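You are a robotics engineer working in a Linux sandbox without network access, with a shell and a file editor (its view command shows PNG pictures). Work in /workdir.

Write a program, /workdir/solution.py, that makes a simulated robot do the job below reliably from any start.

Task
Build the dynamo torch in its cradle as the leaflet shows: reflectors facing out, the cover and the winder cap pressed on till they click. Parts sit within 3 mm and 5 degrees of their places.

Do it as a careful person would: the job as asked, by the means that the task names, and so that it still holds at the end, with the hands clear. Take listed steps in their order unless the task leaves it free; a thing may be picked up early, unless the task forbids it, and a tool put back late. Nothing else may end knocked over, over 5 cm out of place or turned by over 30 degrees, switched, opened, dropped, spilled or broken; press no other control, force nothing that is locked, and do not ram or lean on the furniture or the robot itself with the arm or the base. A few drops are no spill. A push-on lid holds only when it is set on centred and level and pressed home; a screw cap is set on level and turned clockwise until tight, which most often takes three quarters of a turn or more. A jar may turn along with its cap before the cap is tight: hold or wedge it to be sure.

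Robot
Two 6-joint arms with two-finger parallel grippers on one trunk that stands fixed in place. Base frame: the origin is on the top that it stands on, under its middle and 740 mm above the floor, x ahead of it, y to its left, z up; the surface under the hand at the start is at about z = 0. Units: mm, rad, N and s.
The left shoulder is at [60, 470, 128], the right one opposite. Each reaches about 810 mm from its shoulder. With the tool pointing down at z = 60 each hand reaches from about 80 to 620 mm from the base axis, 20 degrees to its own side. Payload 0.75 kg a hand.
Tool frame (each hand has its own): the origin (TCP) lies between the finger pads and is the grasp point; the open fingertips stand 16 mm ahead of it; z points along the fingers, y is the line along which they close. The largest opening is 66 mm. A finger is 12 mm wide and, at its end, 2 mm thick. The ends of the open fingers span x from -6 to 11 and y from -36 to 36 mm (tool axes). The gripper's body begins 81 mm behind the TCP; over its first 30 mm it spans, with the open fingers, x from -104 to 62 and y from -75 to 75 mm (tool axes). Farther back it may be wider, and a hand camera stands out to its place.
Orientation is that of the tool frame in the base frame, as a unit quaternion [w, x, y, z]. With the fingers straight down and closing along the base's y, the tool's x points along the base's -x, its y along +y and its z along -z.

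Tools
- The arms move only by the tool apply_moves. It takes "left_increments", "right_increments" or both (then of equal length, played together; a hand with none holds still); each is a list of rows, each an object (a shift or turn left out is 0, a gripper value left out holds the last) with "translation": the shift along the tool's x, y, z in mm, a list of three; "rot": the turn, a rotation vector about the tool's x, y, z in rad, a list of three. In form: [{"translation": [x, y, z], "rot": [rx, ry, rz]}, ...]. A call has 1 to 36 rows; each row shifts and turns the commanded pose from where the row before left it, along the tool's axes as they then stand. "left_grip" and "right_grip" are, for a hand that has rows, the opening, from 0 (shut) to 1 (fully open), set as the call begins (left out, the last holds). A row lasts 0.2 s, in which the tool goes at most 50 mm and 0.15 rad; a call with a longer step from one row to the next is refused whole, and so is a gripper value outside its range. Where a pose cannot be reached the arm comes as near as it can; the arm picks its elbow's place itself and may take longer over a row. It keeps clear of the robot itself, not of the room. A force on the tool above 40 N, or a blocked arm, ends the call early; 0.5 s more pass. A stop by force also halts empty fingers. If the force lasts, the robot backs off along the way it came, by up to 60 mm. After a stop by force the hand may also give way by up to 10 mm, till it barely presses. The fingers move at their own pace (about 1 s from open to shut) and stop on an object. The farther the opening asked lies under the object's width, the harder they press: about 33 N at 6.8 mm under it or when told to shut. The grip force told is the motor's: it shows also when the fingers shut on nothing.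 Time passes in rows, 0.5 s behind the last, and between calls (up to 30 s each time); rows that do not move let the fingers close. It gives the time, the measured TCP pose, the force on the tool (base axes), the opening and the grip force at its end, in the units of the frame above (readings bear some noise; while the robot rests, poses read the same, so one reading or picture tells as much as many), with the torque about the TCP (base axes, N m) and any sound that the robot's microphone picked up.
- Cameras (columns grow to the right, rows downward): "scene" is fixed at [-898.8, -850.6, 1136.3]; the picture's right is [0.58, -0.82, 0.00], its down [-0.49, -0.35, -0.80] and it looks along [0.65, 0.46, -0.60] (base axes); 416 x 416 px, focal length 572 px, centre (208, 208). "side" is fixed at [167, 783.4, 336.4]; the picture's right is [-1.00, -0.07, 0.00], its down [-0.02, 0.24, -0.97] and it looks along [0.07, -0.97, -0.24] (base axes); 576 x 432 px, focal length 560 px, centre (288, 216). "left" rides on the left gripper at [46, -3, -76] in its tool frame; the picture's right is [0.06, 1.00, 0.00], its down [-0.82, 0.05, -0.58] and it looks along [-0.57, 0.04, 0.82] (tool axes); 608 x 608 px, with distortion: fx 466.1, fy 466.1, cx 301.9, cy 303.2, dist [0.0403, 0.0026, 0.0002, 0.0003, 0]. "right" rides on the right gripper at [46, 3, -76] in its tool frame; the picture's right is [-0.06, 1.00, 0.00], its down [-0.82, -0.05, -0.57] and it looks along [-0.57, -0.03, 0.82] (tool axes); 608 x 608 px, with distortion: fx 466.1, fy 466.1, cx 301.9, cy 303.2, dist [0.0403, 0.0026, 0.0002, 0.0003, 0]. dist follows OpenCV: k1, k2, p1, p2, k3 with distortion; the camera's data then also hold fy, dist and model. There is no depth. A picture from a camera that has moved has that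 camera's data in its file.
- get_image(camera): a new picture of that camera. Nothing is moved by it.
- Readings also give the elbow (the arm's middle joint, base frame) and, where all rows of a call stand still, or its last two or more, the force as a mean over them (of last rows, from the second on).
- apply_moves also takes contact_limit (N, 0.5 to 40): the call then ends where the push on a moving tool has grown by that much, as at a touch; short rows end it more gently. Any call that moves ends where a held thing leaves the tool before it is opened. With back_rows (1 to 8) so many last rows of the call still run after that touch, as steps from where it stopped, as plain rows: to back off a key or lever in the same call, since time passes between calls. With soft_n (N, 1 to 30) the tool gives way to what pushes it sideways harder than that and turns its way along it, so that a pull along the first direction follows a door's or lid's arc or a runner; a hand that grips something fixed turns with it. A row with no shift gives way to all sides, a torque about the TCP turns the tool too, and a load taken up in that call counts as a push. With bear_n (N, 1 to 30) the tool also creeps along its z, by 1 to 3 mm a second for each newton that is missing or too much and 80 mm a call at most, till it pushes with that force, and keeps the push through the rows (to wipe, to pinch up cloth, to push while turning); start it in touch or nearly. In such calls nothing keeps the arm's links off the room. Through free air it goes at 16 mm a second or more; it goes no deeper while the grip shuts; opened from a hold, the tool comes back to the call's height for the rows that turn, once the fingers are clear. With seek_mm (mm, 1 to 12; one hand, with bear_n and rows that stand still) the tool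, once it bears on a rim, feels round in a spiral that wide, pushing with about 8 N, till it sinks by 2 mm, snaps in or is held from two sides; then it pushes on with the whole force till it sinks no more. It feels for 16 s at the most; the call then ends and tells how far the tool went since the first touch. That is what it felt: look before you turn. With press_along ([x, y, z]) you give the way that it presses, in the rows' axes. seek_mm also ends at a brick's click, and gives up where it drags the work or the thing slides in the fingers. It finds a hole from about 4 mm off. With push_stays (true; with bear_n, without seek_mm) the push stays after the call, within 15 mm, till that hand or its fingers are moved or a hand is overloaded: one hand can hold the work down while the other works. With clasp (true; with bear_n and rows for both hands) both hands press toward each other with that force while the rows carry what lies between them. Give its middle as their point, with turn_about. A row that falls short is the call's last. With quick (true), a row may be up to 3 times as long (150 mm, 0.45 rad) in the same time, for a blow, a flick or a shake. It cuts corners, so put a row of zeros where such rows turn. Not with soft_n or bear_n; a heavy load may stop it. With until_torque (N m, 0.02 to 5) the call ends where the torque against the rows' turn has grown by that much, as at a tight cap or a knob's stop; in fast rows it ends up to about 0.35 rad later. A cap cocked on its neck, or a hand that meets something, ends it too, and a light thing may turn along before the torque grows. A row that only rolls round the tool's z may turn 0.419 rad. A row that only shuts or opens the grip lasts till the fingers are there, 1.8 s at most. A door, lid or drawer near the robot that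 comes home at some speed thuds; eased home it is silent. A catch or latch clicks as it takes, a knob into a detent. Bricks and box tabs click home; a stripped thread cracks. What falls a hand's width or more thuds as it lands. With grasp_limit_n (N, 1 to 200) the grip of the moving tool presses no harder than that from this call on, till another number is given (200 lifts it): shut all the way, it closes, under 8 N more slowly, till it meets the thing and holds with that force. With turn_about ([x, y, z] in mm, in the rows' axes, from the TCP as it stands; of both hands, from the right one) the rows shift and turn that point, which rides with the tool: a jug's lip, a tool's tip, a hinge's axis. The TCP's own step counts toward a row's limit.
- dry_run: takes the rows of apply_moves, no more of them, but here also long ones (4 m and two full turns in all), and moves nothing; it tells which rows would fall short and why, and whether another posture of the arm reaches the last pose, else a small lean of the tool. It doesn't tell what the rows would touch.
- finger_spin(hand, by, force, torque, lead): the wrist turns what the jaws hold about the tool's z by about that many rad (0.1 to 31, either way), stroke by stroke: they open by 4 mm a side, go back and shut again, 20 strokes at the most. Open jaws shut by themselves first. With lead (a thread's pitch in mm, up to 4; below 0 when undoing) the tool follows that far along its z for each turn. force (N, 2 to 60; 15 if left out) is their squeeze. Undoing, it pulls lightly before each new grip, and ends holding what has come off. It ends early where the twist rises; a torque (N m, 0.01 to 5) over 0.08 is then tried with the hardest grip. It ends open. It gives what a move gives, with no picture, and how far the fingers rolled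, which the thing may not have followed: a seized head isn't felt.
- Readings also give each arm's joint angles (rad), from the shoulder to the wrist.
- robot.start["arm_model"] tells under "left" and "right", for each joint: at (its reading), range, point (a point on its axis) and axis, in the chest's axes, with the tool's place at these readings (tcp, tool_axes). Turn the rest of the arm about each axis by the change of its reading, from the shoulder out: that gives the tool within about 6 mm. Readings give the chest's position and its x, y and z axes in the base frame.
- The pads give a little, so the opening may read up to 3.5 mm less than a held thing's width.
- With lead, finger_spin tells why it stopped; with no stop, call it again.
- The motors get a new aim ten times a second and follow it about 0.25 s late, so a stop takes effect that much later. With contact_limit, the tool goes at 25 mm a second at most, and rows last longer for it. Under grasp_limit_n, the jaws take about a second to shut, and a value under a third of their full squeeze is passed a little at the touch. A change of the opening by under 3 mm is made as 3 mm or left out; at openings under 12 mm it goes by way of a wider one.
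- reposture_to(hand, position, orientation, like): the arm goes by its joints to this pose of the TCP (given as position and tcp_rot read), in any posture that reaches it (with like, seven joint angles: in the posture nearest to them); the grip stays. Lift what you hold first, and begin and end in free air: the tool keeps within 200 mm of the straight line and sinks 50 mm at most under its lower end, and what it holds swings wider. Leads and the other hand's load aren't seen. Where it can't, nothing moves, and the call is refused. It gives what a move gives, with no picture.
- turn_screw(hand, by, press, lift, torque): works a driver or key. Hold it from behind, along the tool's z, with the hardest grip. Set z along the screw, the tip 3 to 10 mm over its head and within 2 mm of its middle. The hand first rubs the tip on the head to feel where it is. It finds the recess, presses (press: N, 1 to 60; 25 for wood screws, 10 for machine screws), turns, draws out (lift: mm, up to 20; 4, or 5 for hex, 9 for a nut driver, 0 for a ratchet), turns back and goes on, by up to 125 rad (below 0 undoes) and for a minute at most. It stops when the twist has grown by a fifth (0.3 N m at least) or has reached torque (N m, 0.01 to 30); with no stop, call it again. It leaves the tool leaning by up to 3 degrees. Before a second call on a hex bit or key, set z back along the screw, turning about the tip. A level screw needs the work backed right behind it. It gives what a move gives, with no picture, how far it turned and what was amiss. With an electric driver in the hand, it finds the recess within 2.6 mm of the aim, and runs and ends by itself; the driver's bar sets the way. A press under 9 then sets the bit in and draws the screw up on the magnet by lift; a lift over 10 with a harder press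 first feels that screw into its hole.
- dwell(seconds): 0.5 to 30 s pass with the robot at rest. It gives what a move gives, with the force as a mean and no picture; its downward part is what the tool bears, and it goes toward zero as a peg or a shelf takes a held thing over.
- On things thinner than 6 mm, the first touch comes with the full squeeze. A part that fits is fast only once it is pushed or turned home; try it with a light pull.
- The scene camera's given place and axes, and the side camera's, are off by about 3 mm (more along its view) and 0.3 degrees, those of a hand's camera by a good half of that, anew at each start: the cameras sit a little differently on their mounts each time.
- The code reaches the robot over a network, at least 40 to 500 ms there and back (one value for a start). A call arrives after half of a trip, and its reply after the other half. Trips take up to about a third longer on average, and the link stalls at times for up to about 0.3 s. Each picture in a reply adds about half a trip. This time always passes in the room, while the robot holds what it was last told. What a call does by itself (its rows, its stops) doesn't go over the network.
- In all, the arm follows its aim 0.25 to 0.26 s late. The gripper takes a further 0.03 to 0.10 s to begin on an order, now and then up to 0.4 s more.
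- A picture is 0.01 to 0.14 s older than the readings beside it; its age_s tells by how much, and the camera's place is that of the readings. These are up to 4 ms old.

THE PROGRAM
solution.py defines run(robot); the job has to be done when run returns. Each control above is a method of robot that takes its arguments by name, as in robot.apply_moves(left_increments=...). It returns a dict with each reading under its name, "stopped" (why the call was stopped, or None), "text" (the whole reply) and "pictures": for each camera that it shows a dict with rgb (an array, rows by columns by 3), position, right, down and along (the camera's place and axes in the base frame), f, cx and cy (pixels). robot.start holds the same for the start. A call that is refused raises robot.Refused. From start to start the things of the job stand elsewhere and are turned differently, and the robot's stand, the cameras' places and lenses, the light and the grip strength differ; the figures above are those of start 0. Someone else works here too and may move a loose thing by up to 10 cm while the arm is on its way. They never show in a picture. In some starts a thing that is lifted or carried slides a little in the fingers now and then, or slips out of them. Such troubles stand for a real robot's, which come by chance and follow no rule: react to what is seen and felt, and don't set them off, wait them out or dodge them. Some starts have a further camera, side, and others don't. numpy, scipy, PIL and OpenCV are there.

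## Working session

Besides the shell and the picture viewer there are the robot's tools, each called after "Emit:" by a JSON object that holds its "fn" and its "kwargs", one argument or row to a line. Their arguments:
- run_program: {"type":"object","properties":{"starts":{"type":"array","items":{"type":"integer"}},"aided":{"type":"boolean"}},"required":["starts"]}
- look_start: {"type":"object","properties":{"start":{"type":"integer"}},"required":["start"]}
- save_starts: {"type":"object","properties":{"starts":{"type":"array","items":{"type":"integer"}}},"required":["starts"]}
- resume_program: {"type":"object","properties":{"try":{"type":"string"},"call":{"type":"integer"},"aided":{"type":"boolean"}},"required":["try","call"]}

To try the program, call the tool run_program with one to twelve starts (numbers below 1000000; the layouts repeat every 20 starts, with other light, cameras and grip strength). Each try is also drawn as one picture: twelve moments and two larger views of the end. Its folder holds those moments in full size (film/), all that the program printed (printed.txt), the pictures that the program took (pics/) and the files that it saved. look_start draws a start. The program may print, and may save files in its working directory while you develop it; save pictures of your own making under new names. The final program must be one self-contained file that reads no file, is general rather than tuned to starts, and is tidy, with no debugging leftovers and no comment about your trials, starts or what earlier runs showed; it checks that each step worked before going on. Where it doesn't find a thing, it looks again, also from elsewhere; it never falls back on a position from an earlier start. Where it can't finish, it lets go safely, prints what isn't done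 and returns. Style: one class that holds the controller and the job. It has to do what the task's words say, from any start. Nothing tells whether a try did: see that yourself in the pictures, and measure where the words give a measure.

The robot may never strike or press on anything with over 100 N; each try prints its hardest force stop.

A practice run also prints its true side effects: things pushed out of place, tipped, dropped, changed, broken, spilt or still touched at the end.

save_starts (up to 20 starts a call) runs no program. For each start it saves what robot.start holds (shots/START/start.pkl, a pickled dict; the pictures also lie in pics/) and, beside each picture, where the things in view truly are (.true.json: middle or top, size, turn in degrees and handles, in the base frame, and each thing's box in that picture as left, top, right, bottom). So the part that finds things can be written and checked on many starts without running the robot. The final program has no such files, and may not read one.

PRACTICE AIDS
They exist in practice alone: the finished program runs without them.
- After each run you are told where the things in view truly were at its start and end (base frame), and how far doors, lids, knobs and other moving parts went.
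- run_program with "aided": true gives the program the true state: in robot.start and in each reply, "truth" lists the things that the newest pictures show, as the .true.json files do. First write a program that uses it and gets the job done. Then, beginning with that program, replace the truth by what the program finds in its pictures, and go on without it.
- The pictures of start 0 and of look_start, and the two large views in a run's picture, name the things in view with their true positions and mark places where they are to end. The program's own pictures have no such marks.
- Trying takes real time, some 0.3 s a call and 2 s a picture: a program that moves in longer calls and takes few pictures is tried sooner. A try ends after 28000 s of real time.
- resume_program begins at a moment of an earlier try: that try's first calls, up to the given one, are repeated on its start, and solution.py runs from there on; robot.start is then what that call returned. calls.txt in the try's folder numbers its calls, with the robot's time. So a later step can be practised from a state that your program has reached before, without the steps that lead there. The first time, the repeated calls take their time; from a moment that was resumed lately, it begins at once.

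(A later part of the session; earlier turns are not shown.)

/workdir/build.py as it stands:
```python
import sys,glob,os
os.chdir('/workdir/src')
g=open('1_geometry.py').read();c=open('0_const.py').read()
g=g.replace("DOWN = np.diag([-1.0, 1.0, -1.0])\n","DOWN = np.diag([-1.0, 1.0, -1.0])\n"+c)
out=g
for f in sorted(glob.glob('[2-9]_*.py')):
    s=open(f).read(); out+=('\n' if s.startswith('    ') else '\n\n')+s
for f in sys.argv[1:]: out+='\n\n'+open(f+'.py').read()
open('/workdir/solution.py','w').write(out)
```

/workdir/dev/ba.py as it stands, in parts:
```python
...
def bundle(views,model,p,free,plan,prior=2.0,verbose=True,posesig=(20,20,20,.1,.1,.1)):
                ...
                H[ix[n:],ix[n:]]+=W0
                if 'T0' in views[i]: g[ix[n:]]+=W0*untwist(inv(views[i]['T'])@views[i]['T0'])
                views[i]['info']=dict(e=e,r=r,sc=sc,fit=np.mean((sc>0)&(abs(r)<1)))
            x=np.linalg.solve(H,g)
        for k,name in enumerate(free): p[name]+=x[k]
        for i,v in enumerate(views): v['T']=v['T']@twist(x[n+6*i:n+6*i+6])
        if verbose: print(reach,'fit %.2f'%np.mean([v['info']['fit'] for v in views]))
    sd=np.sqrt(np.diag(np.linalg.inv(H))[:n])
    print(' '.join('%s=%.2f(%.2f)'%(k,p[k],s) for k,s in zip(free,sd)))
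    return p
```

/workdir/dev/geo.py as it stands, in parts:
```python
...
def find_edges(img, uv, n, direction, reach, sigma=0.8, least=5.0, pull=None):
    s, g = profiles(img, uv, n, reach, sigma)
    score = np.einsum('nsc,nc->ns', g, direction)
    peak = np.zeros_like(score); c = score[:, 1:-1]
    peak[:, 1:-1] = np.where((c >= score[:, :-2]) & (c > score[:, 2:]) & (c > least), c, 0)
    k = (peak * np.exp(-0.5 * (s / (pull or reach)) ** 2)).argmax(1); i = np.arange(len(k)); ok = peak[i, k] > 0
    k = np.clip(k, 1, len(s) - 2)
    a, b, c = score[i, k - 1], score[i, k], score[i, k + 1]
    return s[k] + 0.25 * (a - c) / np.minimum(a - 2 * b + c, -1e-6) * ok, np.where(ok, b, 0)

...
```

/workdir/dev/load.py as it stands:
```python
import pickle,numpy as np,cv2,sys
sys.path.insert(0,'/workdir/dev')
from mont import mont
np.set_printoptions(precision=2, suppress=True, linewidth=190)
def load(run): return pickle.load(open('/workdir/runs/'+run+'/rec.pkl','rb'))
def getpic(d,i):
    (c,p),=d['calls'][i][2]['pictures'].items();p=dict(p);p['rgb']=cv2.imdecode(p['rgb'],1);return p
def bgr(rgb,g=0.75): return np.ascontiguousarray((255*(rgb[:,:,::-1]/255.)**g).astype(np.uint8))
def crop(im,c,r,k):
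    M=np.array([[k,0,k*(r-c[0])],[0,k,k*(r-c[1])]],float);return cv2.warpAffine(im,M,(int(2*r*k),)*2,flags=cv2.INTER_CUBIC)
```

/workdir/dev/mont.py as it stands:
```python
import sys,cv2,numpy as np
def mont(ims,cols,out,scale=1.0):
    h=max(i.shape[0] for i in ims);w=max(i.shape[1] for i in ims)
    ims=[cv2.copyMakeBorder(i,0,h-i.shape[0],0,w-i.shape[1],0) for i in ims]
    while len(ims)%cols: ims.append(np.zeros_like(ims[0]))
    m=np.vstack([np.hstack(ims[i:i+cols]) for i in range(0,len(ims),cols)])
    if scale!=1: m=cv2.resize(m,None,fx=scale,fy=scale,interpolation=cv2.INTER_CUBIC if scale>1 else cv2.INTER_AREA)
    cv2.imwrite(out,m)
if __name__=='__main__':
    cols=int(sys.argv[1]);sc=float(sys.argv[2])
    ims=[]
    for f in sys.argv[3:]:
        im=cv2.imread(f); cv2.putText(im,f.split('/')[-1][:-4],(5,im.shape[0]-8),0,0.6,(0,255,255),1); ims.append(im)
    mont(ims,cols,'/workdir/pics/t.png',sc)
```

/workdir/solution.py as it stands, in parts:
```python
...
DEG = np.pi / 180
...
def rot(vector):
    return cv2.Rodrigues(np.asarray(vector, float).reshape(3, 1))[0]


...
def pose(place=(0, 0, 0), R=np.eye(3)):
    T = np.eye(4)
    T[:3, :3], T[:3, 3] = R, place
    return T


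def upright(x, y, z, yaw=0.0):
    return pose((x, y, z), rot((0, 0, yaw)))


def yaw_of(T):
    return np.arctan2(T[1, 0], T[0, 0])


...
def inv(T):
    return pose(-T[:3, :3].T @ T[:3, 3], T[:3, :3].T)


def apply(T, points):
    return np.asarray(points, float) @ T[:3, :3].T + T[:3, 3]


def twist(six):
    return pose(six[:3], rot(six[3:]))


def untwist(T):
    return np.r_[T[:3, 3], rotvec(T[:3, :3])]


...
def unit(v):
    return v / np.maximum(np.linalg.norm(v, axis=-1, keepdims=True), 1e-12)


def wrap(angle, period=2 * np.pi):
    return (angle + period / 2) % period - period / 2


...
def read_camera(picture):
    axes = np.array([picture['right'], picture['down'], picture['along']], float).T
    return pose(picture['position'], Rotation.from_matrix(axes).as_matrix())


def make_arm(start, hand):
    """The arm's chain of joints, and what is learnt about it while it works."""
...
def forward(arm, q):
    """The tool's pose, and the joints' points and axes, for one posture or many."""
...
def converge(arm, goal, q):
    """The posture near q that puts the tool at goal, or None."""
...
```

View /workdir/pics/t.png

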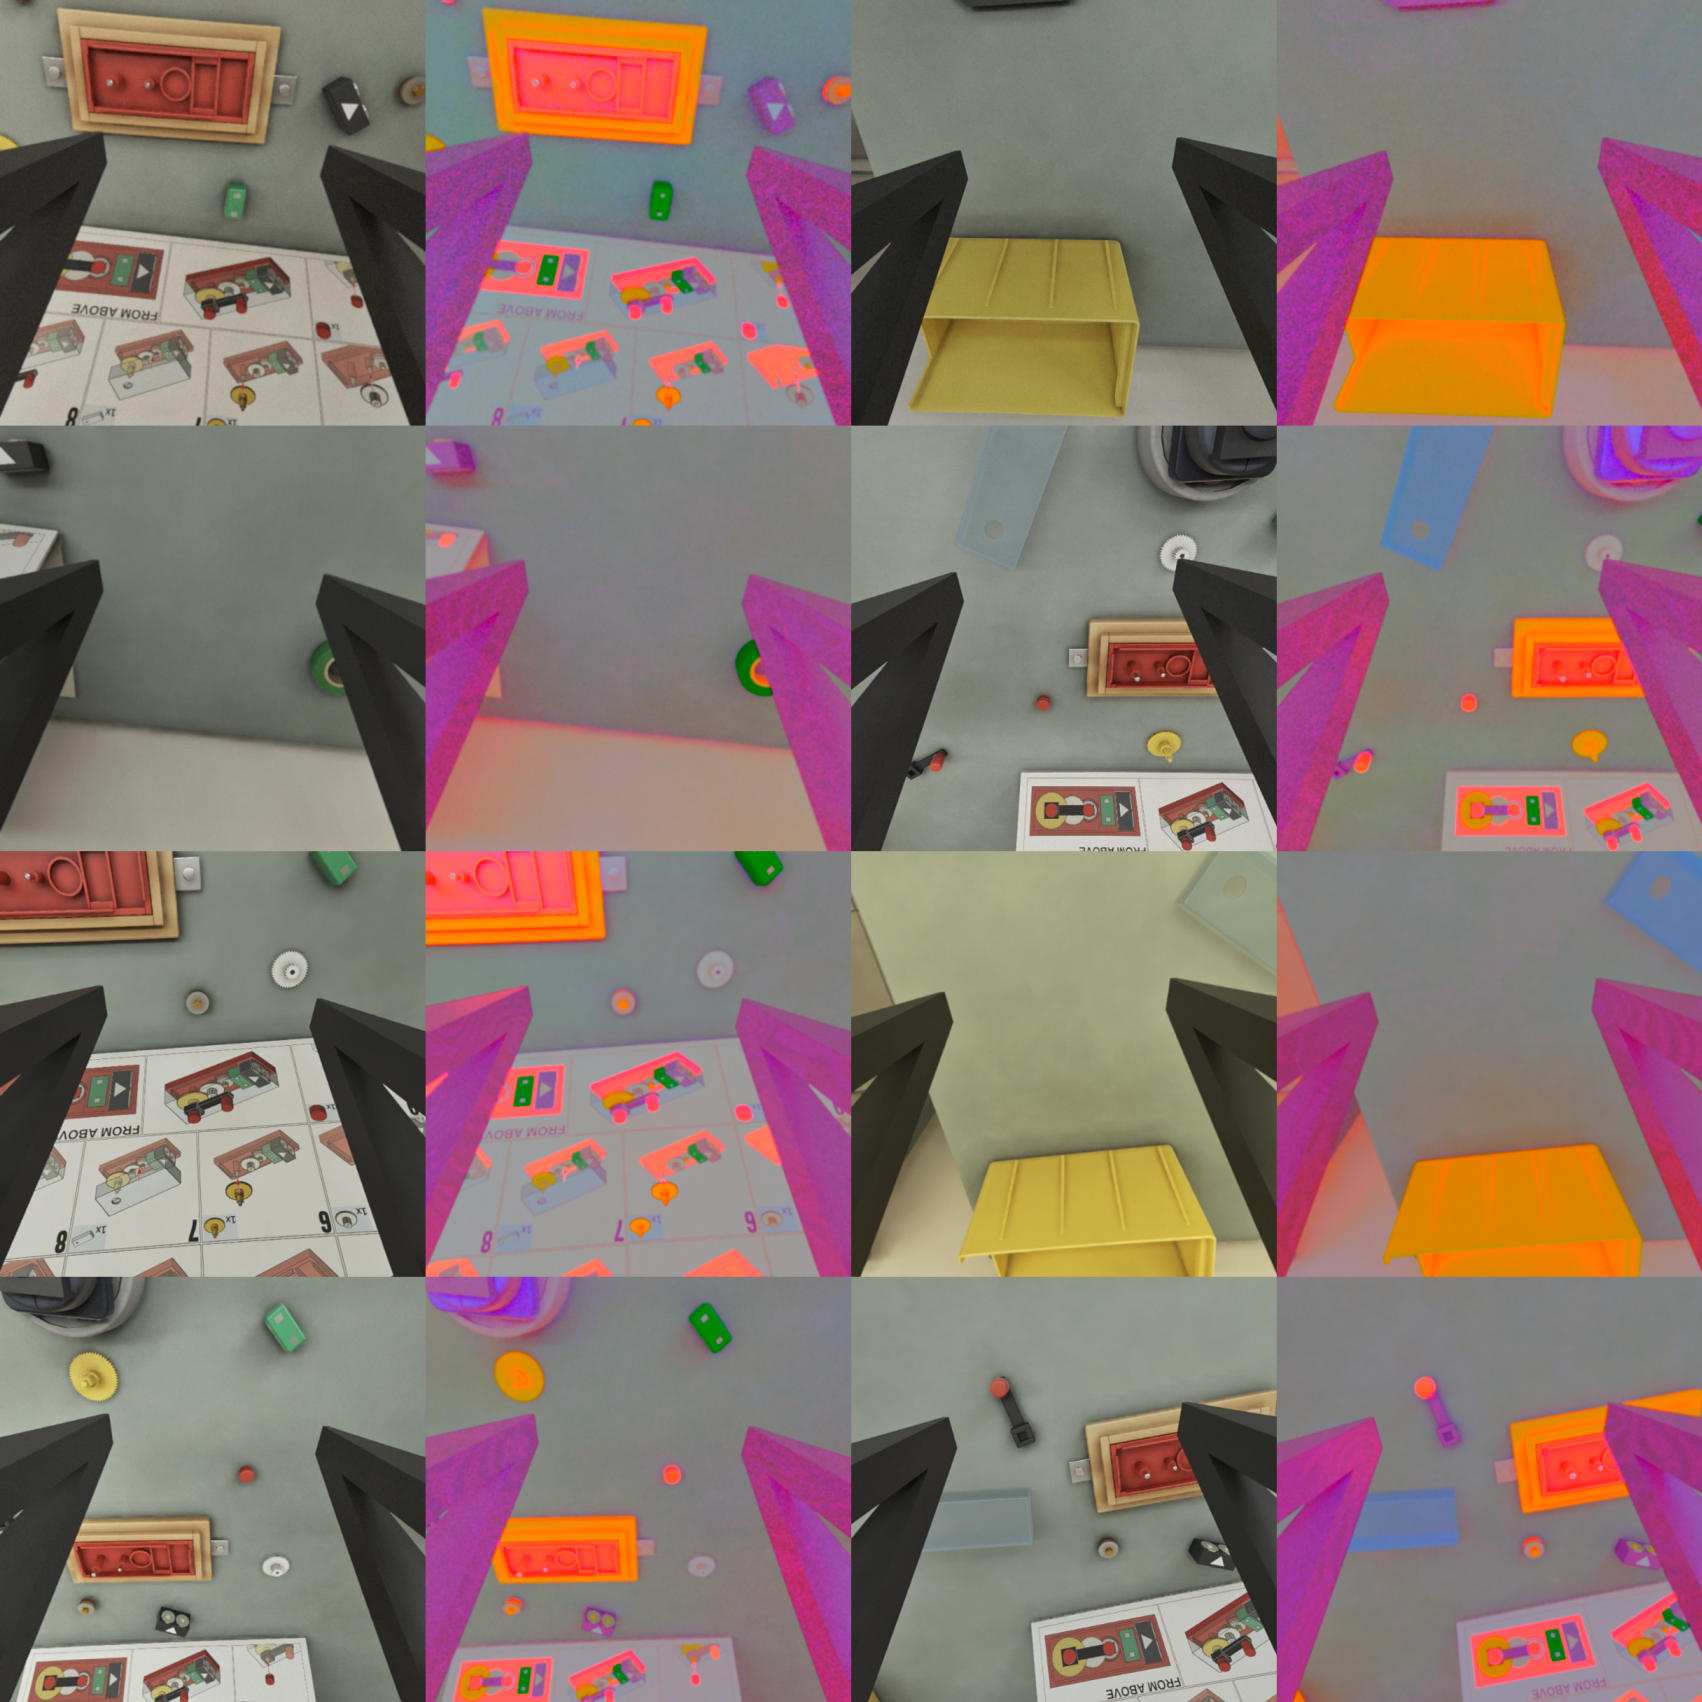

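```bash
cd /workdir/src; cat > 2_solids.py <<'E'
# ---------------------------------------------------------------- solids

def prism(outline, z0, z1, material, bevel=0.0, smooth=False, frame=np.eye(4)):
    """A convex solid over an anticlockwise outline: its faces, and its edges with the two faces at each."""
    a = np.c_[outline, np.zeros(len(outline))]
    b = np.roll(a, -1, 0)
    up = np.tile([0.0, 0.0, 1.0], (len(a), 1))
    out = unit(np.cross(b - a, up))
    low, high = a + z0 * up, a + z1 * up
    normals = np.r_[out, up[:1], -up[:1]] @ frame[:3, :3].T
    levels = (normals * apply(frame, np.r_[low, high[:1], low[:1]])).sum(1)
    rims = [(high, high + b - a, out, up, False)]
    if z1 - z0 > 0.5:
        rims += [(low, low + b - a, out, -up, False), (low, high, out, np.roll(out, 1, 0), smooth)]
    edges = [(apply(frame, p), apply(frame, q), n @ frame[:3, :3].T, m @ frame[:3, :3].T, 0.0 if soft else bevel, soft)
             for rim in rims for p, q, n, m in zip(*rim[:4]) for soft in rim[4:]]
    corners = apply(frame, np.r_[low, high])
    return SimpleNamespace(normals=normals, levels=levels, edges=edges, corners=corners, material=MATERIAL[material],
                           middle=corners.mean(0), radius=np.linalg.norm(corners - corners.mean(0), axis=1).max())


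def block(x0, x1, y0, y1, z0, z1, material, bevel=0.0):
    (x0, x1), (y0, y1) = sorted((x0, x1)), sorted((y0, y1))
    return prism([(x0, y0), (x1, y0), (x1, y1), (x0, y1)], z0, z1, material, bevel)


def drum(x, radius, z0, z1, material, bevel=0.0, frame=np.eye(4)):
    n = 16 if radius < 5 else 32 if radius < 14 else 48
    angles = np.arange(n) * 2 * np.pi / n
    outline = radius / np.cos(np.pi / n) * np.c_[np.cos(angles), np.sin(angles)] + (x, 0)
    return prism(outline, z0, z1, material, bevel, True, frame)


def make_part(name, solids, key, spacing=1.3, **facts):
    """A thing's model, with points along its edges."""
    rows = []
    for p, q, n, m, bevel, soft in (edge for solid in solids for edge in solid.edges):
        length = np.linalg.norm(q - p)
        count, inset = max(1, int(length / spacing)), min(bevel / length, 0.25)
        for share in inset + (1 - 2 * inset) * (np.arange(count) + 0.5) / count:
            rows.append(np.r_[p + share * (q - p), (q - p) / length, n, m, bevel, soft])
    corners = np.concatenate([solid.corners for solid in solids])
    low, high = corners.min(0), corners.max(0)
    return SimpleNamespace(name=name, solids=solids, edges=np.array(rows), key=MATERIAL[key], low=low, high=high,
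                           middle=(low + high) / 2, radius=np.linalg.norm(corners - (low + high) / 2, axis=1).max(), **facts)


def cast(bodies, directions):
    """What the camera's rays meet among bodies (part, pose in the camera's axes): distance, material, normal, body."""
    depth, material = np.full(len(directions), np.inf), np.zeros(len(directions), int)
    normal, which = np.zeros((len(directions), 3)), np.full(len(directions), -1)
    for index, (part, T) in enumerate(bodies):
        origin, D = inv(T)[:3, 3], directions @ T[:3, :3]
        for solid in part.solids:
            to = solid.middle - origin
            near = np.flatnonzero((D @ to) ** 2 > to @ to - solid.radius ** 2)
            slope = D[near] @ solid.normals.T
            t = (solid.levels - solid.normals @ origin) / np.where(slope == 0, 1e-12, slope)
            enter = np.where(slope < 0, t, -np.inf)
            first = enter.max(1)
            hit = (first > 0) & (first < np.where(slope >= 0, t, np.inf).min(1)) & (first < depth[near])
            near = near[hit]
            depth[near], material[near], which[near] = first[hit], solid.material, index
            normal[near] = solid.normals[enter[hit].argmax(1)] @ T[:3, :3].T
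    return depth, material, normal, which
E
cat > 4_vision.py <<'E'
# ---------------------------------------------------------------- pictures

def project(view, points):
    """Pixels of points given in the camera's axes."""
    z = np.maximum(points[..., 2], 1.0)
    x, y = points[..., 0] / z, points[..., 1] / z
    k1, k2, p1, p2, k3 = view.dist
    r2 = np.minimum(x * x + y * y, 4.0)
    gain = 1 + r2 * (k1 + r2 * (k2 + r2 * k3))
    u = x * gain + 2 * p1 * x * y + p2 * (r2 + 2 * x * x)
    v = y * gain + p1 * (r2 + 2 * y * y) + 2 * p2 * x * y
    return np.stack([view.lens[0, 0] * u + view.lens[0, 2], view.lens[1, 1] * v + view.lens[1, 2]], -1)


def rays(view, pixels):
    flat = cv2.undistortPoints(np.asarray(pixels, float).reshape(-1, 1, 2), view.lens, view.dist).reshape(-1, 2)
    return unit(np.c_[flat, np.ones(len(flat))])


def sample(image, pixels):
    """The image's values at these pixels; zero outside it."""
    pixels = np.asarray(pixels, np.float32)
    return cv2.remap(image, pixels[..., 0], pixels[..., 1], cv2.INTER_LINEAR)


def make_view(picture, arm):
    lens = np.array([[picture['f'], 0, picture['cx']], [0, picture.get('fy', picture['f']), picture['cy']], [0, 0, 1.0]])
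    read = converge(arm, read_camera(picture) @ inv(arm.given_mount), arm.read)
    return SimpleNamespace(arm=arm, rgb=picture['rgb'], lens=lens, f=picture['f'], read=read, opening=arm.opening,
                           dist=np.array(picture.get('dist', np.zeros(5)), float))


def camera_of(view):
    return forward(view.arm, view.read + view.arm.offset)[0] @ view.arm.mount


def finger_outline(side, opening):
    """A finger's corners as its camera sees them (tool axes): back edge, tip, front edge."""
    return np.array([(x, side * (opening / 2 + thick), z) for x, thick, z in FINGER])


def unhidden(view):
    """1 where the fingers leave the picture free."""
    to_camera = inv(pose(view.arm.finger_shift) @ view.arm.mount)
    left, right = (project(view, apply(to_camera, finger_outline(side, view.opening))) for side in (-1, 1))
    free = np.ones(view.rgb.shape[:2], np.uint8)
    for outline, border in ((left, -2000), (right, 2600)):
        back, front = (outline[i] + 8 * (outline[i] - outline[j]) for i, j in ((0, 1), (-1, -2)))
        cv2.fillPoly(free, [np.round(np.r_[[back], outline, [front, (border, 2000)]]).astype(np.int32)], 0)
        cv2.fillPoly(free, [np.round([outline[1] + (0, 25), back, (border, 2000), (border, outline[1, 1] + 25)]).astype(np.int32)], 0)
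    return cv2.erode(free, np.ones((9, 9), np.uint8)).astype(np.float32)


def log_colours(rgb):
    """Red over green, blue over green and brightness, as logarithms."""
    logs = np.log(cv2.GaussianBlur(rgb.astype(np.float32), (0, 0), 0.9) + 6)
    return np.dstack([logs[..., 0] - logs[..., 1], logs[..., 2] - logs[..., 1], logs[..., 1]])


def table_tint(views):
    """The commonest tint in these pictures, which is the table's."""
    colours = np.concatenate([log_colours(view.rgb)[:300:4, ::4].reshape(-1, 3) for view in views])
    tints = colours[colours[:, 2] > np.log(60), :2]
    tint = np.median(tints, 0)
    for width in (0.1, 0.05, 0.03, 0.03):
        tint = tints[np.abs(tints - tint).max(1) < width].mean(0)
    return tint


def develop(view):
    """Adds the picture with the table made a plain grey, its colours, and the part that the fingers leave free."""
    colours, free = log_colours(view.rgb) - np.float32((*view.arm.tint, 0)), unhidden(view)
    table = (np.abs(colours[..., :2]).max(2) < 0.04) & (free > 0) & (colours[..., 2] > np.log(50))
    level = np.percentile(colours[..., 2][table], 60) if table.sum() > 3000 else np.log(130)
    colours[..., 2] -= level
    gains = GREY / np.exp(level + np.array([view.arm.tint[0], 0, view.arm.tint[1]]))
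    return SimpleNamespace(**vars(view), image=((view.rgb + 6.0) * gains).astype(np.float32), colours=colours, free=free)


def looks_like(colours, material):
    """From 0 to 1: how well each colour suits the material."""
    low, high = COLOUR_RANGE[material]
    beyond = np.maximum(np.maximum(low - colours, colours - high), 0) / COLOUR_SLACK[material]
    return np.exp(-0.5 * (beyond ** 2).sum(-1)).astype(np.float32)


# ---------------------------------------------------------------- finding a part by its colours

def match(view, part, guesses, reach):
    """Shifts the part's look in each pose (camera axes) up to reach mm over the picture and keeps the best one."""
    middle = np.mean([apply(T, part.middle) for T in guesses], 0)
    scale = view.f * np.linalg.norm(middle) / middle[2] ** 2
    cell = max(1.0, part.radius * scale / 26)
    centre = project(view, middle)
    spread = max(np.linalg.norm(apply(T, part.middle) - middle) for T in guesses)
    half, play = int((part.radius + spread) * scale / cell * 1.1) + 6, int(reach * scale / cell) + 1
    steps = np.arange(-half - play, half + play + 1) * cell
    pixels = centre + np.stack(np.meshgrid(steps, steps), -1)
    free = sample(view.free, pixels)
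    colours = sample(view.colours, pixels)
    suits = {m: looks_like(colours, m) for m in {solid.material for solid in part.solids} | {0}}
    plain = 1 - np.max([suits[m] for m in suits if m], axis=0) * (1 - suits[0])
    directions = rays(view, pixels[play:-play, play:-play])
    best = None
    for T in guesses:
        _, material, _, which = cast([(part, T)], directions)
        material, inside = material.reshape(2 * half + 1, -1), which.reshape(2 * half + 1, -1) == 0
        if not inside.any():
            continue
        ring = cv2.dilate(inside.astype(np.float32), np.ones((9, 9))) - cv2.dilate(inside.astype(np.float32), np.ones((3, 3)))
        masks = {m: (inside & (material == m)).astype(np.float32) for m in np.unique(material[inside])}
        total = sum(np.sqrt(mask.sum()) for mask in masks.values())
        layers = [(suits[m], mask / np.sqrt(mask.sum()) / total) for m, mask in masks.items()] + [(plain, ring / ring.sum() / 2)]
        score = sum(cv2.matchTemplate(np.float32((suit - 0.4) * free), np.float32(mask), cv2.TM_CCORR) for suit, mask in layers)
        row, column = np.unravel_index(score.argmax(), score.shape)
        if best is None or score[row, column] > best.score:
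            window = np.s_[row:row + 2 * half + 1, column:column + 2 * half + 1]
            seen = sum((mask * free[window]).sum() for _, mask in layers[:-1])
            a, b = rays(view, [centre, centre + cell * (np.array([column, row]) - play)])
            best = SimpleNamespace(
                score=score[row, column], pose=pose(R=rot(np.cross(a, b))) @ T, seen=seen,
                suits=sum((suit[window] * mask * free[window]).sum() for suit, mask in layers[:-1]) / max(seen, 1e-6),
                on_table=(suits[0][window] * ring * free[window]).sum() / max((ring * free[window]).sum(), 1e-6))
    return best


# ---------------------------------------------------------------- measuring a part by its edges

def visible_edges(view, part, T, others=()):
    """The edge points that should show, with the change of colour to be expected across each."""
    edges = part.edges
    eye = unit(edges[:, :3] - inv(T)[:3, 3])
    tangent, one, two, bevel = edges[:, 3:6], edges[:, 6:9], edges[:, 9:12], edges[:, 12:13]
    facing = [(eye * face).sum(1) < 0 for face in (one, two)]
    rim = facing[0] != facing[1]
    across = np.cross(eye, tangent)
    steep = np.linalg.norm(across, axis=1) > 0.3
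    across = unit(across) * np.where((across * (one + two)).sum(1) < 0, -1, 1)[:, None]
    points = edges[:, :3] + bevel * (np.where(rim[:, None], across, unit(one + two)) - one - two)
    pixels = project(view, apply(T, points))
    free = sample(view.free, pixels[:, None] + 4 * np.array([(1, 1), (-1, -1)])).min(1) > 0.99
    index = np.flatnonzero(free & steep & (rim | (facing[0] & (edges[:, 13] == 0))))
    at, normal = apply(T, edges[index, :3]), across[index] @ T[:3, :3].T
    probes = unit(np.concatenate([unit(at) + side / view.f * normal for side in (-0.03, -1.3, 1.3)]))
    depth, material, surface, _ = (x.reshape(3, len(index), *x.shape[1:]) for x in cast([(part, T), *others], probes))
    shade = np.where(np.isfinite(depth), 0.62 + 0.38 * np.clip(surface @ T[:3, 2], 0, 1), 1.0)
    gap = np.minimum(depth[2], 1e4) - np.minimum(depth[1], 1e4)
    shade[2] *= np.where((material[1] == material[2]) & (gap > 2.5), 0.8, 1.0)
    inner, outer = (RGB[material[i]] * shade[i, :, None] for i in (1, 2))
    keep = (depth[0] > np.linalg.norm(at, axis=1) - 0.3) & (np.linalg.norm(outer - inner, axis=1) > 10)
    keep &= depth[1] > np.linalg.norm(at, axis=1) - 8
    mean = unit(unit(inner) + unit(outer))
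    brighter = ((outer - inner) * mean).sum(1, keepdims=True)
    tint = outer - inner - brighter * mean
    tinted = np.linalg.norm(tint, axis=1) > 7
    shiny = SHINY[material[1]] | SHINY[material[2]]
    change = np.where(tinted[:, None], tint + 0.1 * brighter * mean * ~shiny[:, None], outer - inner)
    return SimpleNamespace(index=index[keep], points=points[index][keep], across=across[index][keep], change=unit(change)[keep],
                           tinted=tinted[keep], either=(shiny & ~tinted)[keep])


def image_normals(view, T, points, across):
    at, normal = apply(T, points), across @ T[:3, :3].T
    pixels = project(view, at)
    along = unit(project(view, at + 0.1 * np.cross(normal, unit(at))) - pixels)
    out = np.c_[-along[:, 1], along[:, 0]]
    return pixels, out * np.sign(((project(view, at + 0.1 * normal) - pixels) * out).sum(1))[:, None]


def find_edges(image, pixels, normals, change, reach, either=False):
    """For each pixel, how far along its normal the colour changes in the way expected, and how strongly."""
    sigma = max(0.8, reach / 10)
    steps = np.arange(-reach - 3 * sigma - 1, reach + 3 * sigma + 1.01, 0.5)
    line = pixels[:, None] + steps[None, :, None] * normals[:, None]
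    along = np.c_[-normals[:, 1], normals[:, 0]][:, None]
    profile = np.mean([sample(image, line + shift * along) for shift in (-1.5, 0, 1.5)], axis=0)
    slope = gaussian_filter1d(np.einsum('nsc,nc->ns', profile, change), 2 * sigma, axis=1, order=1) * 5 * sigma
    slope = np.where(np.reshape(either, (-1, 1)), np.abs(slope), slope)
    a, b, c = slope[:, :-2], slope[:, 1:-1], slope[:, 2:]
    steps = steps[1:-1]
    peaks = np.where((b >= a) & (b > c) & (b > 3.5) & (np.abs(steps) <= reach), b, 0)
    at = np.arange(len(pixels)), (peaks * np.exp(-0.5 * (steps / reach) ** 2)).argmax(1)
    return steps[at[1]] + 0.25 * (a[at] - c[at]) / np.minimum(a[at] - 2 * b[at] + c[at], -1e-3) * (peaks[at] > 0), peaks[at]


def edge_jacobian(view, T, points, normals):
    """How far each point moves along its normal in the picture, for a twist of the body about its origin."""
    at = apply(T, points)
    pixels = project(view, at)
    shift = np.stack([((project(view, at + 0.01 * T[:3, k]) - pixels) * normals).sum(1) * 100 for k in range(3)], 1)
    return np.c_[shift, np.cross(points, shift)]


def refine(view, part, T, doubt, others=(), reaches=(7, 4, 2.5), prior=None):
    """Fits the pose T (camera axes) to the picture's edges. doubt: how far the prior may be off, in mm and rad."""
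    prior = T if prior is None else prior
    stiffness = np.diag(1 / np.asarray(doubt, float) ** 2)
    for reach in reaches:
        edges = visible_edges(view, part, T, others)
        if len(edges.points) < 12:
            return None
        pixels, normals = image_normals(view, T, edges.points, edges.across)
        offset, strength = find_edges(view.image, pixels, normals, edges.change, reach, edges.either)
        found = pixels + offset[:, None] * normals
        trust = np.minimum(1, strength / 12) * np.where(edges.tinted, 1.0, 0.5)
        J = edge_jacobian(view, T, edges.points, normals)
        for step in range(6):
            error = ((found - project(view, apply(T, edges.points))) * normals).sum(1)
            scale = max(0.7, reach * 0.55 ** (step + 1))
            weight = trust / (1 + (error / scale) ** 2) ** 2 / max(scale, 1.0) ** 2
            information = J.T @ (J * weight[:, None])
            T = T @ twist(np.linalg.solve(information + stiffness, J.T @ (weight * error) + stiffness @ untwist(inv(T) @ prior)))
    error = ((found - project(view, apply(T, edges.points))) * normals).sum(1)
    good = (strength > 0) & (np.abs(error) < 1.2)
    return SimpleNamespace(pose=T, fit=good.mean(), count=good.sum(), information=information, edges=edges, good=good)
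E
cat > 0_const.py <<'E'
WRIST_REACH = 596.0                                           # shoulder to wrist, with the elbow still bent
JOINT_SAG = np.array([0, -12, -10, 0, 1, 0]) * 1e-3           # aim minus reading, from the arm's weight
JOINT_PLAY = np.array([5, 7, 8, 2, 2, 5]) * 1e-3              # the same from friction, either way
LEAFLET_HALF, LEAFLET_TOP, LEAFLET_SLOPE = 210.0, 265.0, 63 * DEG
FULL_OPENING = 66.0
TIPS = np.array([[1, 0, 0, 2.0], [0, 1, 0, 0], [0, 0, 1, 16.0], [0, 0, 0, 1]])
FINGER = ((-10.4, 0.1, -40), (-1.2, 0.1, 16), (7.2, 0.1, 16), (8.7, 2.2, 16), (15.5, 19.2, -20))    # x, thickness, z

# Colours against the table's, as logarithms: the ranges of red/green, blue/green and brightness, and their slack.
COLOURS = dict(
    table=((-0.02, 0.02), (-0.025, 0.025), (-0.5, 0.3), (0.015, 0.02, 0.25)),
    wood=((0.17, 0.38), (-0.45, -0.15), (-0.6, 0.5), (0.04, 0.05, 0.25)),
    red=((0.55, 1.25), (-0.3, 0.05), (-1.6, 0.0), (0.1, 0.08, 0.25)),
    groove=((0.55, 1.25), (-0.3, 0.05), (-1.9, -0.3), (0.1, 0.08, 0.25)),
    steel=((0.06, 0.2), (-0.08, 0.1), (-0.6, 0.7), (0.02, 0.04, 0.25)),
    black=((0.02, 0.14), (0.0, 0.14), (-1.7, -0.55), (0.04, 0.04, 0.12)),
    white=((0.04, 0.1), (0.0, 0.09), (0.15, 0.6), (0.02, 0.03, 0.15)),
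    green=((-1.0, -0.35), (-0.5, -0.1), (-0.9, 0.5), (0.1, 0.06, 0.25)),
    yellow=((0.15, 0.35), (-1.2, -0.55), (-0.4, 0.5), (0.04, 0.1, 0.25)),
    copper=((0.35, 0.8), (-0.6, -0.2), (-1.1, -0.1), (0.08, 0.08, 0.25)),
    brass=((0.22, 0.55), (-1.2, -0.45), (-0.9, 0.5), (0.05, 0.12, 0.25)),
    glass=((-0.1, -0.01), (0.08, 0.22), (-0.3, 0.3), (0.02, 0.02, 0.25)),
    hole=((0.03, 0.2), (-0.1, 0.08), (-1.5, -0.2), (0.04, 0.04, 0.25)))
GREY = 120.0
MATERIAL = {name: i for i, name in enumerate(COLOURS)}
COLOUR_RANGE = np.array([np.transpose(colour[:3]) for colour in COLOURS.values()])
COLOUR_SLACK = np.array([colour[3] for colour in COLOURS.values()])
RGB = GREY * np.exp(COLOUR_RANGE.mean(1) @ np.array([[1, 0, 0], [0, 0, 1], [1, 1, 1]]))
SHINY = np.isin(list(COLOURS), ('steel', 'brass', 'copper'))
E
cd ../dev; python3 -c "
import pickle;p,T=pickle.load(open('T2.pkl','rb'));print({k:round(float(v),2) for k,v in p.items()})"
cat > models.py <<'E'
import sys;sys.path.insert(0,'/workdir')
from solution import *
from types import SimpleNamespace as NS
D=dict(
shell=dict(bx=90,by=48,bz=12,bw=1.5,fx=78.6,fy=36.5,fz=20,ox=70.5,oy=28.5,wx=65,wy=23,wz=21,floor=15,lxo=67,lye=17.8,lz=25.5,lyo=25,ls0=-40,ls1=60,
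  r1a=-42.45,r1b=-40.15,r2a=-21.4,r2b=-19.06,rz=21.3,cy=17.7,ringx=-6,ri=11.4,ro=13.3,ringz=20.5,p1x=15,p1r=4,p1z=28.7,n1r=1.5,n1z=37.5,p2x=43,p2r=5,p2z=36.2,n2r=2,n2z=44.7),
reflector=dict(x0=-10,x1=10,y=22,h=26,b=0.6,dr=10,dy=10.7,dz=13,dt=1.2,t0=-7,t1=6,ty=7.5),
cell=dict(x=8.5,y=17,h=22,b=1.3,sy=11,sw=2.5,sx=3),
dynamo=dict(r=11,h=11,c0=3,c1=8,pr=4,ph=18.5),
small=dict(r=16,h=3.5,pr=5.5,ph=14,br=2.2),
drive=dict(r=20.5,h=3.5,hr=6.5,hh=12,s=4,sh=23,tr=2.5,th=30),
cover=dict(x=70,y=28,h=27,hx=43,hr=8.5),
winder=dict(o=9.5,i=4.3,h=9,ay=6,ah=5,ax=-56,kx=-50,kr=6.5,kh=26,kb=1.5),
cap=dict(r=8,h=11,b=1.2))
def solids(name,p):
    g=NS(**p)
    if name=='shell':
        S=[block(-g.bx,g.bx,-g.by,g.by,0,g.bz,'wood',g.bw),block(-69,69,-27,27,12,g.floor,'red')]
        for s in (-1,1):
            S+=[block(s*g.ox,s*g.fx,-g.fy,g.fy,g.bz,g.fz,'wood',.6),block(-g.ox,g.ox,s*g.oy,s*g.fy,g.bz,g.fz,'wood',.6),
                block(s*g.wx,s*g.ox,-g.oy,g.oy,g.floor,g.wz,'red',.6),block(-g.wx,g.wx,s*g.wy,s*g.oy,g.floor,g.wz,'red',.6),
                block(s*g.wx,s*g.lxo,-g.lye,g.lye,g.wz,g.lz,'red',0.3),block(g.ls0,g.ls1,s*g.wy,s*g.lyo,g.wz,g.lz,'red',0.3),
                block(g.r1b,g.r2a,s*g.cy,s*g.wy,g.floor,g.rz,'red',0.3)]
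        return S+[block(g.r1a,g.r1b,-g.wy,g.wy,g.floor,g.rz,'red',0.3),block(g.r2a,g.r2b,-g.wy,g.wy,g.floor,g.rz,'red',0.3),
            drum(g.ringx,g.ro,g.floor,g.ringz,'red'),drum(g.ringx,g.ri,g.ringz,g.ringz+.02,'groove'),drum(g.p1x,g.p1r,g.floor,g.p1z,'red'),drum(g.p2x,g.p2r,g.floor,g.p2z,'red'),
            drum(g.p1x,g.n1r,g.n1z-0.3,g.n1z,'steel'),drum(g.p2x,g.n2r,g.n2z-0.3,g.n2z,'steel')]
    if name=='reflector':
        return [block(g.x0,g.x1,-g.y,g.y,0,g.h,'black',g.b),prism([(g.t0,0),(g.t1,-g.ty),(g.t1,g.ty)],g.h,g.h+.1,'white')]+[
            drum(0,g.dr,0,g.dt,'steel',frame=pose((g.x0,s*g.dy,g.dz),rot((0,-np.pi/2,0)))) for s in(-1,1)]
    if name=='cell':
        return [block(-g.x,g.x,-g.y,g.y,0,g.h,'green',g.b)]+[block(-g.sx,g.sx,s*g.sy-g.sw,s*g.sy+g.sw,g.h,g.h+.1,'steel') for s in(-1,1)]
    if name=='dynamo':
        return [drum(0,g.r,0,g.h,'steel'),drum(0,g.r+.1,g.c0,g.c1,'copper'),drum(0,g.pr,g.h,g.ph,'brass')]
    if name=='small':
        return [drum(0,g.r,0,g.h,'white'),drum(0,g.pr,g.h,g.ph,'white'),drum(0,g.br,g.ph,g.ph+.05,'hole')]
    if name=='drive':
        return [drum(0,g.r,0,g.h,'yellow'),drum(0,g.hr,g.h,g.hh,'yellow',.4),block(-g.s,g.s,-g.s,g.s,g.hh,g.sh,'yellow',.5),drum(0,g.tr,g.sh,g.th,'yellow',.4)]
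    if name=='cover':
        return [block(-g.x,g.x,-g.y,g.y,0,g.h,'glass'),drum(g.hx,g.hr,g.h,g.h+.05,'table')]
    if name=='winder':
        return [block(s*g.i,s*g.o,-g.o,g.o,0,g.h,'black',.6) for s in(-1,1)]+[block(-g.i,g.i,s*g.i,s*g.o,0,g.h,'black',.6) for s in(-1,1)]+[
            block(g.ax,-g.o,-g.ay,g.ay,0,g.ah,'black',.6),drum(g.kx,g.kr,g.ah,g.kh,'red',g.kb)]
    if name=='cap': return [drum(0,g.r,0,g.h,'red',g.b)]
KEY=dict(shell='wood',reflector='black',cell='green',dynamo='brass',small='white',drive='yellow',cover='glass',winder='red',cap='red')
TRUE={'shell':'torch shell','reflector':'reflector block','cell':'cell pack','dynamo':'dynamo','small':'small gear','drive':'drive gear','cover':'torch cover','winder':'torch winder','cap':'winder cap'}
def part(name,p=None): return make_part(name,solids(name,p or D[name]),KEY[name],2.2 if name in('shell','cover') else 1.3)
def points_like(name,p0,p):
    """edge rows of model p with the counts of model p0"""
    rows=[]
    for (a,b,_,_,_,_),(pp,q,n,m,bevel,soft) in zip((e for s in solids(name,p0) for e in s.edges),(e for s in solids(name,p) for e in s.edges)):
        L=np.linalg.norm(q-pp);count=max(1,int(np.linalg.norm(b-a)/(2.2 if name in('shell','cover') else 1.3)));inset=min(bevel/L,.25)
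        for sh in inset+(1-2*inset)*(np.arange(count)+.5)/count: rows.append(np.r_[pp+sh*(q-pp),(q-pp)/L,n,m,bevel,soft])
    return np.array(rows)
def draw(view,fit,k=1,img=None,g=0.8):
    from load import bgr
    im=cv2.resize(bgr(view.rgb,g),None,fx=k,fy=k,interpolation=cv2.INTER_CUBIC) if img is None else img
    if fit is not None:
        for p,ok in zip(project(view,apply(fit.pose,fit.edges.points)),fit.good):
            cv2.circle(im,tuple(((p+.5)*k*16-8).astype(int)),14,(0,255,0) if ok else (255,0,255),-1,cv2.LINE_AA,4)
    return im
E
cat > p1.py <<'E'
from load import *
from models import *
import time
P={n:part(n) for n in D}
out=[]
for s in (2,7,14,18):
    d=load(f'006_start{s}');tr=d['extra']['truth']
    arms={h:make_arm(d['start'],h) for h in('left','right')};V=[]
    for tag,h,i,q,o in d['extra']['log']:
        a=arms[h];a.read=q;a.opening=o;v=make_view(getpic(d,i),a);v.tag=tag;v.s=s;V.append(v)
    for h,a in arms.items(): a.tint=table_tint([v for v in V if v.arm is a and v.tag=='survey'])
    for v in V:
        if v.tag=='survey': out.append(v);continue
        n=[k for k in TRUE if TRUE[k]==v.tag][0];t=tr[v.tag];pt=P[n];w=develop(v);t0=time.time()
        C=inv(camera_of(v));G=[]
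        for dy in ((0,90,180,270) if n in('reflector','winder','cell') else (0,180) if n=='cover' else (0,)):
            G.append(C@upright(*t['centre'][:2],0,(t['yaw']+dy)*DEG)@pose((-pt.middle[0],0,0)))
        m=match(w,pt,G,35)
        dy=np.degrees(wrap(yaw_of(camera_of(v)@m.pose)-t['yaw']*DEG))
        m2=match(w,pt,[pose(m.pose[:3,3]*(k-1))@m.pose@upright(0,0,0,y) for k in(.92,.96,1,1.04,1.08) for y in (-.07,0,.07)],4)
        f=refine(w,pt,m2.pose,(5,5,5,.05,.05,.1),reaches=(10,6,4,2.5))
        v.name=n;v.T=f.pose;out.append(v)
        if s==7 or m2.suits<.75: print(s,n,v.arm.hand,'dyaw %4.0f suits %.2f seen %.2f table %.2f fit %.2f  %.2fs'%(dy,m2.suits,m2.seen,m2.on_table,f.fit,time.time()-t0))
pickle.dump(out,open('V.pkl','wb'))
E
cd ..; python3 build.py; cd dev; python3 p1.py
```

```text
{'bx': 90.21, 'by': 48.06, 'fx': 78.65, 'fy': 36.58, 'ix': 70.5, 'iy': 28.5, 'fz': 21.29, 'wz': 22.73, 'wx': 65.0, 'wy': 23.0, 'floor': 16.47, 'lz': 26.73, 'lxo': 67.03, 'lyo': 24.89, 'lye': 17.81, 'ls0': -40.0, 'ls1': 60.03, 'r1a': -42.45, 'r1b': -40.15, 'r2a': -21.42, 'r2b': -19.06, 'rz': 22.73, 'cy': 17.69, 'ringx': -6.0, 'ri': 11.38, 'ro': 13.29, 'ringz': 21.86, 'p1x': 15.04, 'p1r': 4.01, 'p1z': 30.05, 'n1r': 1.86, 'n1z': 39.02, 'p2x': 43.0, 'p2r': 5.0, 'p2z': 37.61, 'n2r': 2.42, 'n2z': 46.15, 'bw': 0.29, 'bf': 0.46, 'bs': 1.31, 'bz': 12.0, 'ox': 71.02, 'oy': 29.01, 'b0': 2.67}
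2 reflector left dyaw    0 suits 0.72 seen 1.00 table 0.94 fit 0.48  0.08s
2 dynamo left dyaw   -1 suits 0.59 seen 1.00 table 0.79 fit 0.53  0.08s
7 reflector left dyaw  179 suits 0.81 seen 1.00 table 0.96 fit 0.24  0.07s
7 reflector left dyaw  177 suits 0.83 seen 1.00 table 0.93 fit 0.35  0.07s
7 reflector left dyaw    0 suits 0.92 seen 1.00 table 0.72 fit 0.52  0.07s
7 reflector left dyaw    0 suits 0.93 seen 1.00 table 0.77 fit 0.69  0.07s
7 cell left dyaw   -1 suits 0.90 seen 1.00 table 0.81 fit 0.84  0.06s
7 cell left dyaw    1 suits 0.81 seen 1.00 table 0.80 fit 0.86  0.06s
7 cell left dyaw   -1 suits 0.82 seen 1.00 table 0.82 fit 0.72  0.05s
7 cell left dyaw   -0 suits 0.88 seen 1.00 table 0.77 fit 0.68  0.06s
7 dynamo left dyaw   -1 suits 0.74 seen 1.00 table 1.00 fit 0.48  0.08s
7 dynamo left dyaw   -2 suits 0.73 seen 1.00 table 0.99 fit 0.68  0.08s
7 dynamo left dyaw    0 suits 0.76 seen 1.00 table 0.84 fit 0.41  0.08s
7 dynamo left dyaw   -2 suits 0.66 seen 1.00 table 0.83 fit 0.51  0.08s
7 dynamo left dyaw    0 suits 0.79 seen 1.00 table 0.90 fit 0.53  0.08s
7 drive left dyaw   -2 suits 0.99 seen 1.00 table 0.78 fit 0.48  0.05s
7 drive left dyaw    0 suits 0.99 seen 1.00 table 0.62 fit 0.60  0.05s
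7 drive left dyaw    0 suits 1.00 seen 1.00 table 0.87 fit 0.63  0.05s
7 shell left dyaw   -1 suits 0.93 seen 0.92 table 0.90 fit 0.71  0.14s
7 shell left dyaw   -1 suits 0.86 seen 0.58 table 0.95 fit 0.31  0.14s
7 shell left dyaw    0 suits 0.91 seen 0.85 table 0.92 fit 0.67  0.13s
7 shell left dyaw   -1 suits 0.86 seen 0.59 table 0.94 fit 0.35  0.14s
7 shell left dyaw    0 suits 0.93 seen 0.91 table 0.98 fit 0.82  0.14s
7 small right dyaw    0 suits 0.78 seen 1.00 table 0.94 fit 0.70  0.06s
7 winder right dyaw    0 suits 0.95 seen 1.00 table 0.97 fit 0.54  0.06s
7 winder right dyaw   -0 suits 0.95 seen 1.00 table 0.93 fit 0.59  0.06s
7 winder right dyaw    0 suits 0.96 seen 1.00 table 0.79 fit 0.66  0.06s
7 winder right dyaw    0 suits 0.83 seen 1.00 table 0.97 fit 0.50  0.06s
7 winder right dyaw   -0 suits 0.90 seen 1.00 table 0.92 fit 0.55  0.06s
7 cover right dyaw   -0 suits 0.88 seen 0.94 table 0.95 fit 0.90  0.05s
7 cover right dyaw    0 suits 0.80 seen 0.96 table 0.89 fit 0.69  0.05s
7 cover right dyaw    0 suits 0.85 seen 0.84 table 0.99 fit 0.90  0.04s
7 cover right dyaw   -0 suits 0.71 seen 0.94 table 0.95 fit 0.62  0.05s
7 cover right dyaw   -1 suits 0.91 seen 1.00 table 0.93 fit 0.61  0.05s
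7 cap right dyaw    0 suits 0.99 seen 1.00 table 0.56 fit 0.94  0.06s
7 cap right dyaw    0 suits 1.00 seen 1.00 table 0.47 fit 0.94  0.06s
7 cap right dyaw    0 suits 0.99 seen 1.00 table 0.30 fit 0.89  0.06s
7 cap right dyaw    0 suits 1.00 seen 1.00 table 0.41 fit 0.83  0.06s
7 cap right dyaw   -0 suits 0.99 seen 1.00 table 0.43 fit 0.96  0.06s
7 shell right dyaw   -0 suits 0.94 seen 0.95 table 0.80 fit 0.51  0.14s
7 shell right dyaw    0 suits 0.86 seen 0.53 table 0.97 fit 0.31  0.14s
7 shell right dyaw    0 suits 0.92 seen 0.87 table 0.88 fit 0.73  0.13s
7 shell right dyaw   -0 suits 0.83 seen 0.80 table 0.87 fit 0.29  0.14s
7 shell right dyaw   -0 suits 0.90 seen 0.86 table 0.98 fit 0.41  0.13s
14 reflector left dyaw -179 suits 0.74 seen 1.00 table 0.92 fit 0.57  0.07s
14 cover right dyaw   -0 suits 0.71 seen 0.96 table 0.97 fit 0.23  0.05s
18 small left dyaw    2 suits 0.74 seen 1.00 table 0.99 fit 0.55  0.06s
18 dynamo right dyaw    1 suits 0.75 seen 1.00 table 0.93 fit 0.60  0.08s
18 cover right dyaw   -1 suits 0.73 seen 0.89 table 0.91 fit 0.59  0.05s
18 cover right dyaw   -1 suits 0.74 seen 0.63 table 0.96 fit 0.73  0.05s
18 cover right dyaw    3 suits 0.63 seen 0.85 table 0.80 fit 0.40  0.05s
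```

```bash
cd /workdir/dev; cat > p2.py <<'E'
from load import *
from models import *
import os,copy
V=pickle.load(open('V.pkl','rb'))
if os.path.exists('D.pkl'): D.update({k:{**D[k],**v} for k,v in pickle.load(open('D.pkl','rb')).items()})
def bundle(name,views,free,plan,prior=1.5):
    p=dict(D[name]);p0=dict(p);n=len(free)
    for reach in plan:
        pt=part(name,p);M=[];alts=[]
        for k in free:
            q=dict(p);q[k]+=.02;a=copy.copy(pt);a.edges=points_like(name,p,q);alts.append(a)
        for v in views:
            w=develop(v);T=v.T;e=visible_edges(w,pt,T);px,nn=image_normals(w,T,e.points,e.across)
            off,sc=find_edges(w.image,px,nn,e.change,reach,e.either)
            Jp=np.zeros((len(px),n))
            for k,a in enumerate(alts):
                r0,r1=pt.edges[e.index],a.edges[e.index]
                bev=np.where(r0[:,12:13]>0,(e.points-r0[:,:3])/np.maximum(r0[:,12:13],1e-9),0)
                Jp[:,k]=((project(w,apply(T,r1[:,:3]+bev*r1[:,12:13]))-px)*nn).sum(1)/.02
            M.append((e,off,sc,np.minimum(1,sc/12)*np.where(e.tinted,1,.5),Jp,edge_jacobian(w,T,e.points,nn)))
        x=np.zeros(n+6*len(views))
        for it in range(7):
            scale=max(.7,reach*.55**(it+1));H=np.zeros((len(x),)*2);g=np.zeros(len(x))
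            H[:n,:n]+=np.eye(n)/prior**2;g[:n]+=np.array([p0[k]-p[k] for k in free])/prior**2
            for i,(e,off,sc,w0,Jp,J) in enumerate(M):
                ix=np.r_[np.arange(n),n+6*i+np.arange(6)];A=np.c_[Jp,J];r=off-A@x[ix];w=w0/(1+(r/scale)**2)**2
                H[np.ix_(ix,ix)]+=A.T@(A*w[:,None]);g[ix]+=A.T@(w*off);v=views[i]
                W0=1/np.array(getattr(v,'sig',(20,20,20,.1,.1,.1)),float)**2;H[ix[n:],ix[n:]]+=W0
                if hasattr(v,'T0'): g[ix[n:]]+=W0*untwist(inv(v.T)@v.T0)
                v.fit=NS(edges=e,good=(sc>0)&(abs(r)<1.2))
            x=np.linalg.solve(H,g)
        for k,f in enumerate(free): p[f]+=x[k]
        for i,v in enumerate(views): v.T=v.T@twist(x[n+6*i:n+6*i+6]);v.fit.pose=v.T
    sd=np.sqrt(np.diag(np.linalg.inv(H))[:n])
    print(name,'fit',np.array([v.fit.good.mean() for v in views]));print('  ',' '.join('%s=%.2f(%.2f)'%(k,p[k],s) for k,s in zip(free,sd)))
    D[name]=p
def save(): pickle.dump(D,open('D.pkl','wb'));pickle.dump(V,open('V.pkl','wb'))
def refit(name,reaches=(14,9,6,4,2.5)):
    pt=part(name)
    for v in V:
        if getattr(v,'name','')==name: v.T=refine(develop(v),pt,v.T,(8,8,8,.1,.1,.1),reaches=reaches).pose
if __name__=='__main__':
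    vs=[v for v in V if getattr(v,'name','')=='shell']
    free='bx by bz bw fx fy fz ox oy wz lxo lye lz lyo r1a r1b r2a r2b rz ri ro ringz p1r p1z n1r n1z p2z n2r n2z'.split()
    refit('shell');bundle('shell',vs,free,(4,3,2.5));refit('shell');bundle('shell',vs,free,(3,2.5,2));save()
    mont([draw(v,v.fit,1.4) for v in vs[::8][:4]],2,'/workdir/pics/t.png')
E
python3 p2.py
```

```text
shell fit [0.79 0.89 0.78 0.73 0.83 0.86 0.87 0.8  0.83 0.78 0.48 0.77 0.7  0.84 0.82 0.35 0.79 0.78 0.83 0.84 0.86 0.8  0.77 0.84 0.85 0.86 0.79 0.68 0.83 0.78 0.86 0.8 ]
   bx=90.15(0.04) by=48.16(0.03) bz=10.67(0.06) bw=0.78(0.12) fx=78.58(0.03) fy=36.66(0.01) fz=19.78(0.04) ox=71.17(0.02) oy=29.05(0.01) wz=19.92(0.04) lxo=67.11(0.03) lye=17.75(0.06) lz=24.99(0.04) lyo=24.91(0.01) r1a=-42.48(0.03) r1b=-40.16(0.03) r2a=-21.47(0.03) r2b=-19.13(0.03) rz=20.99(0.04) ri=11.39(0.02) ro=13.24(0.02) ringz=20.13(0.05) p1r=3.91(0.03) p1z=28.24(0.09) n1r=1.92(0.02) n1z=37.21(0.06) p2z=35.91(0.06) n2r=2.51(0.02) n2z=44.31(0.06)
shell fit [0.8  0.9  0.82 0.72 0.85 0.88 0.87 0.82 0.85 0.81 0.51 0.79 0.69 0.86 0.83 0.9  0.82 0.79 0.85 0.86 0.85 0.82 0.75 0.86 0.87 0.87 0.82 0.68 0.85 0.8  0.86 0.83]
   bx=90.11(0.04) by=48.13(0.02) bz=10.65(0.06) bw=0.64(0.11) fx=78.65(0.03) fy=36.67(0.01) fz=19.63(0.04) ox=71.05(0.02) oy=28.94(0.01) wz=20.18(0.04) lxo=67.11(0.03) lye=17.72(0.06) lz=24.97(0.04) lyo=24.91(0.01) r1a=-42.47(0.03) r1b=-40.15(0.03) r2a=-21.46(0.03) r2b=-19.12(0.03) rz=20.99(0.04) ri=11.39(0.02) ro=13.25(0.02) ringz=20.13(0.05) p1r=3.91(0.03) p1z=28.23(0.09) n1r=1.92(0.02) n1z=37.23(0.06) p2z=35.90(0.06) n2r=2.51(0.02) n2z=44.30(0.06)
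```

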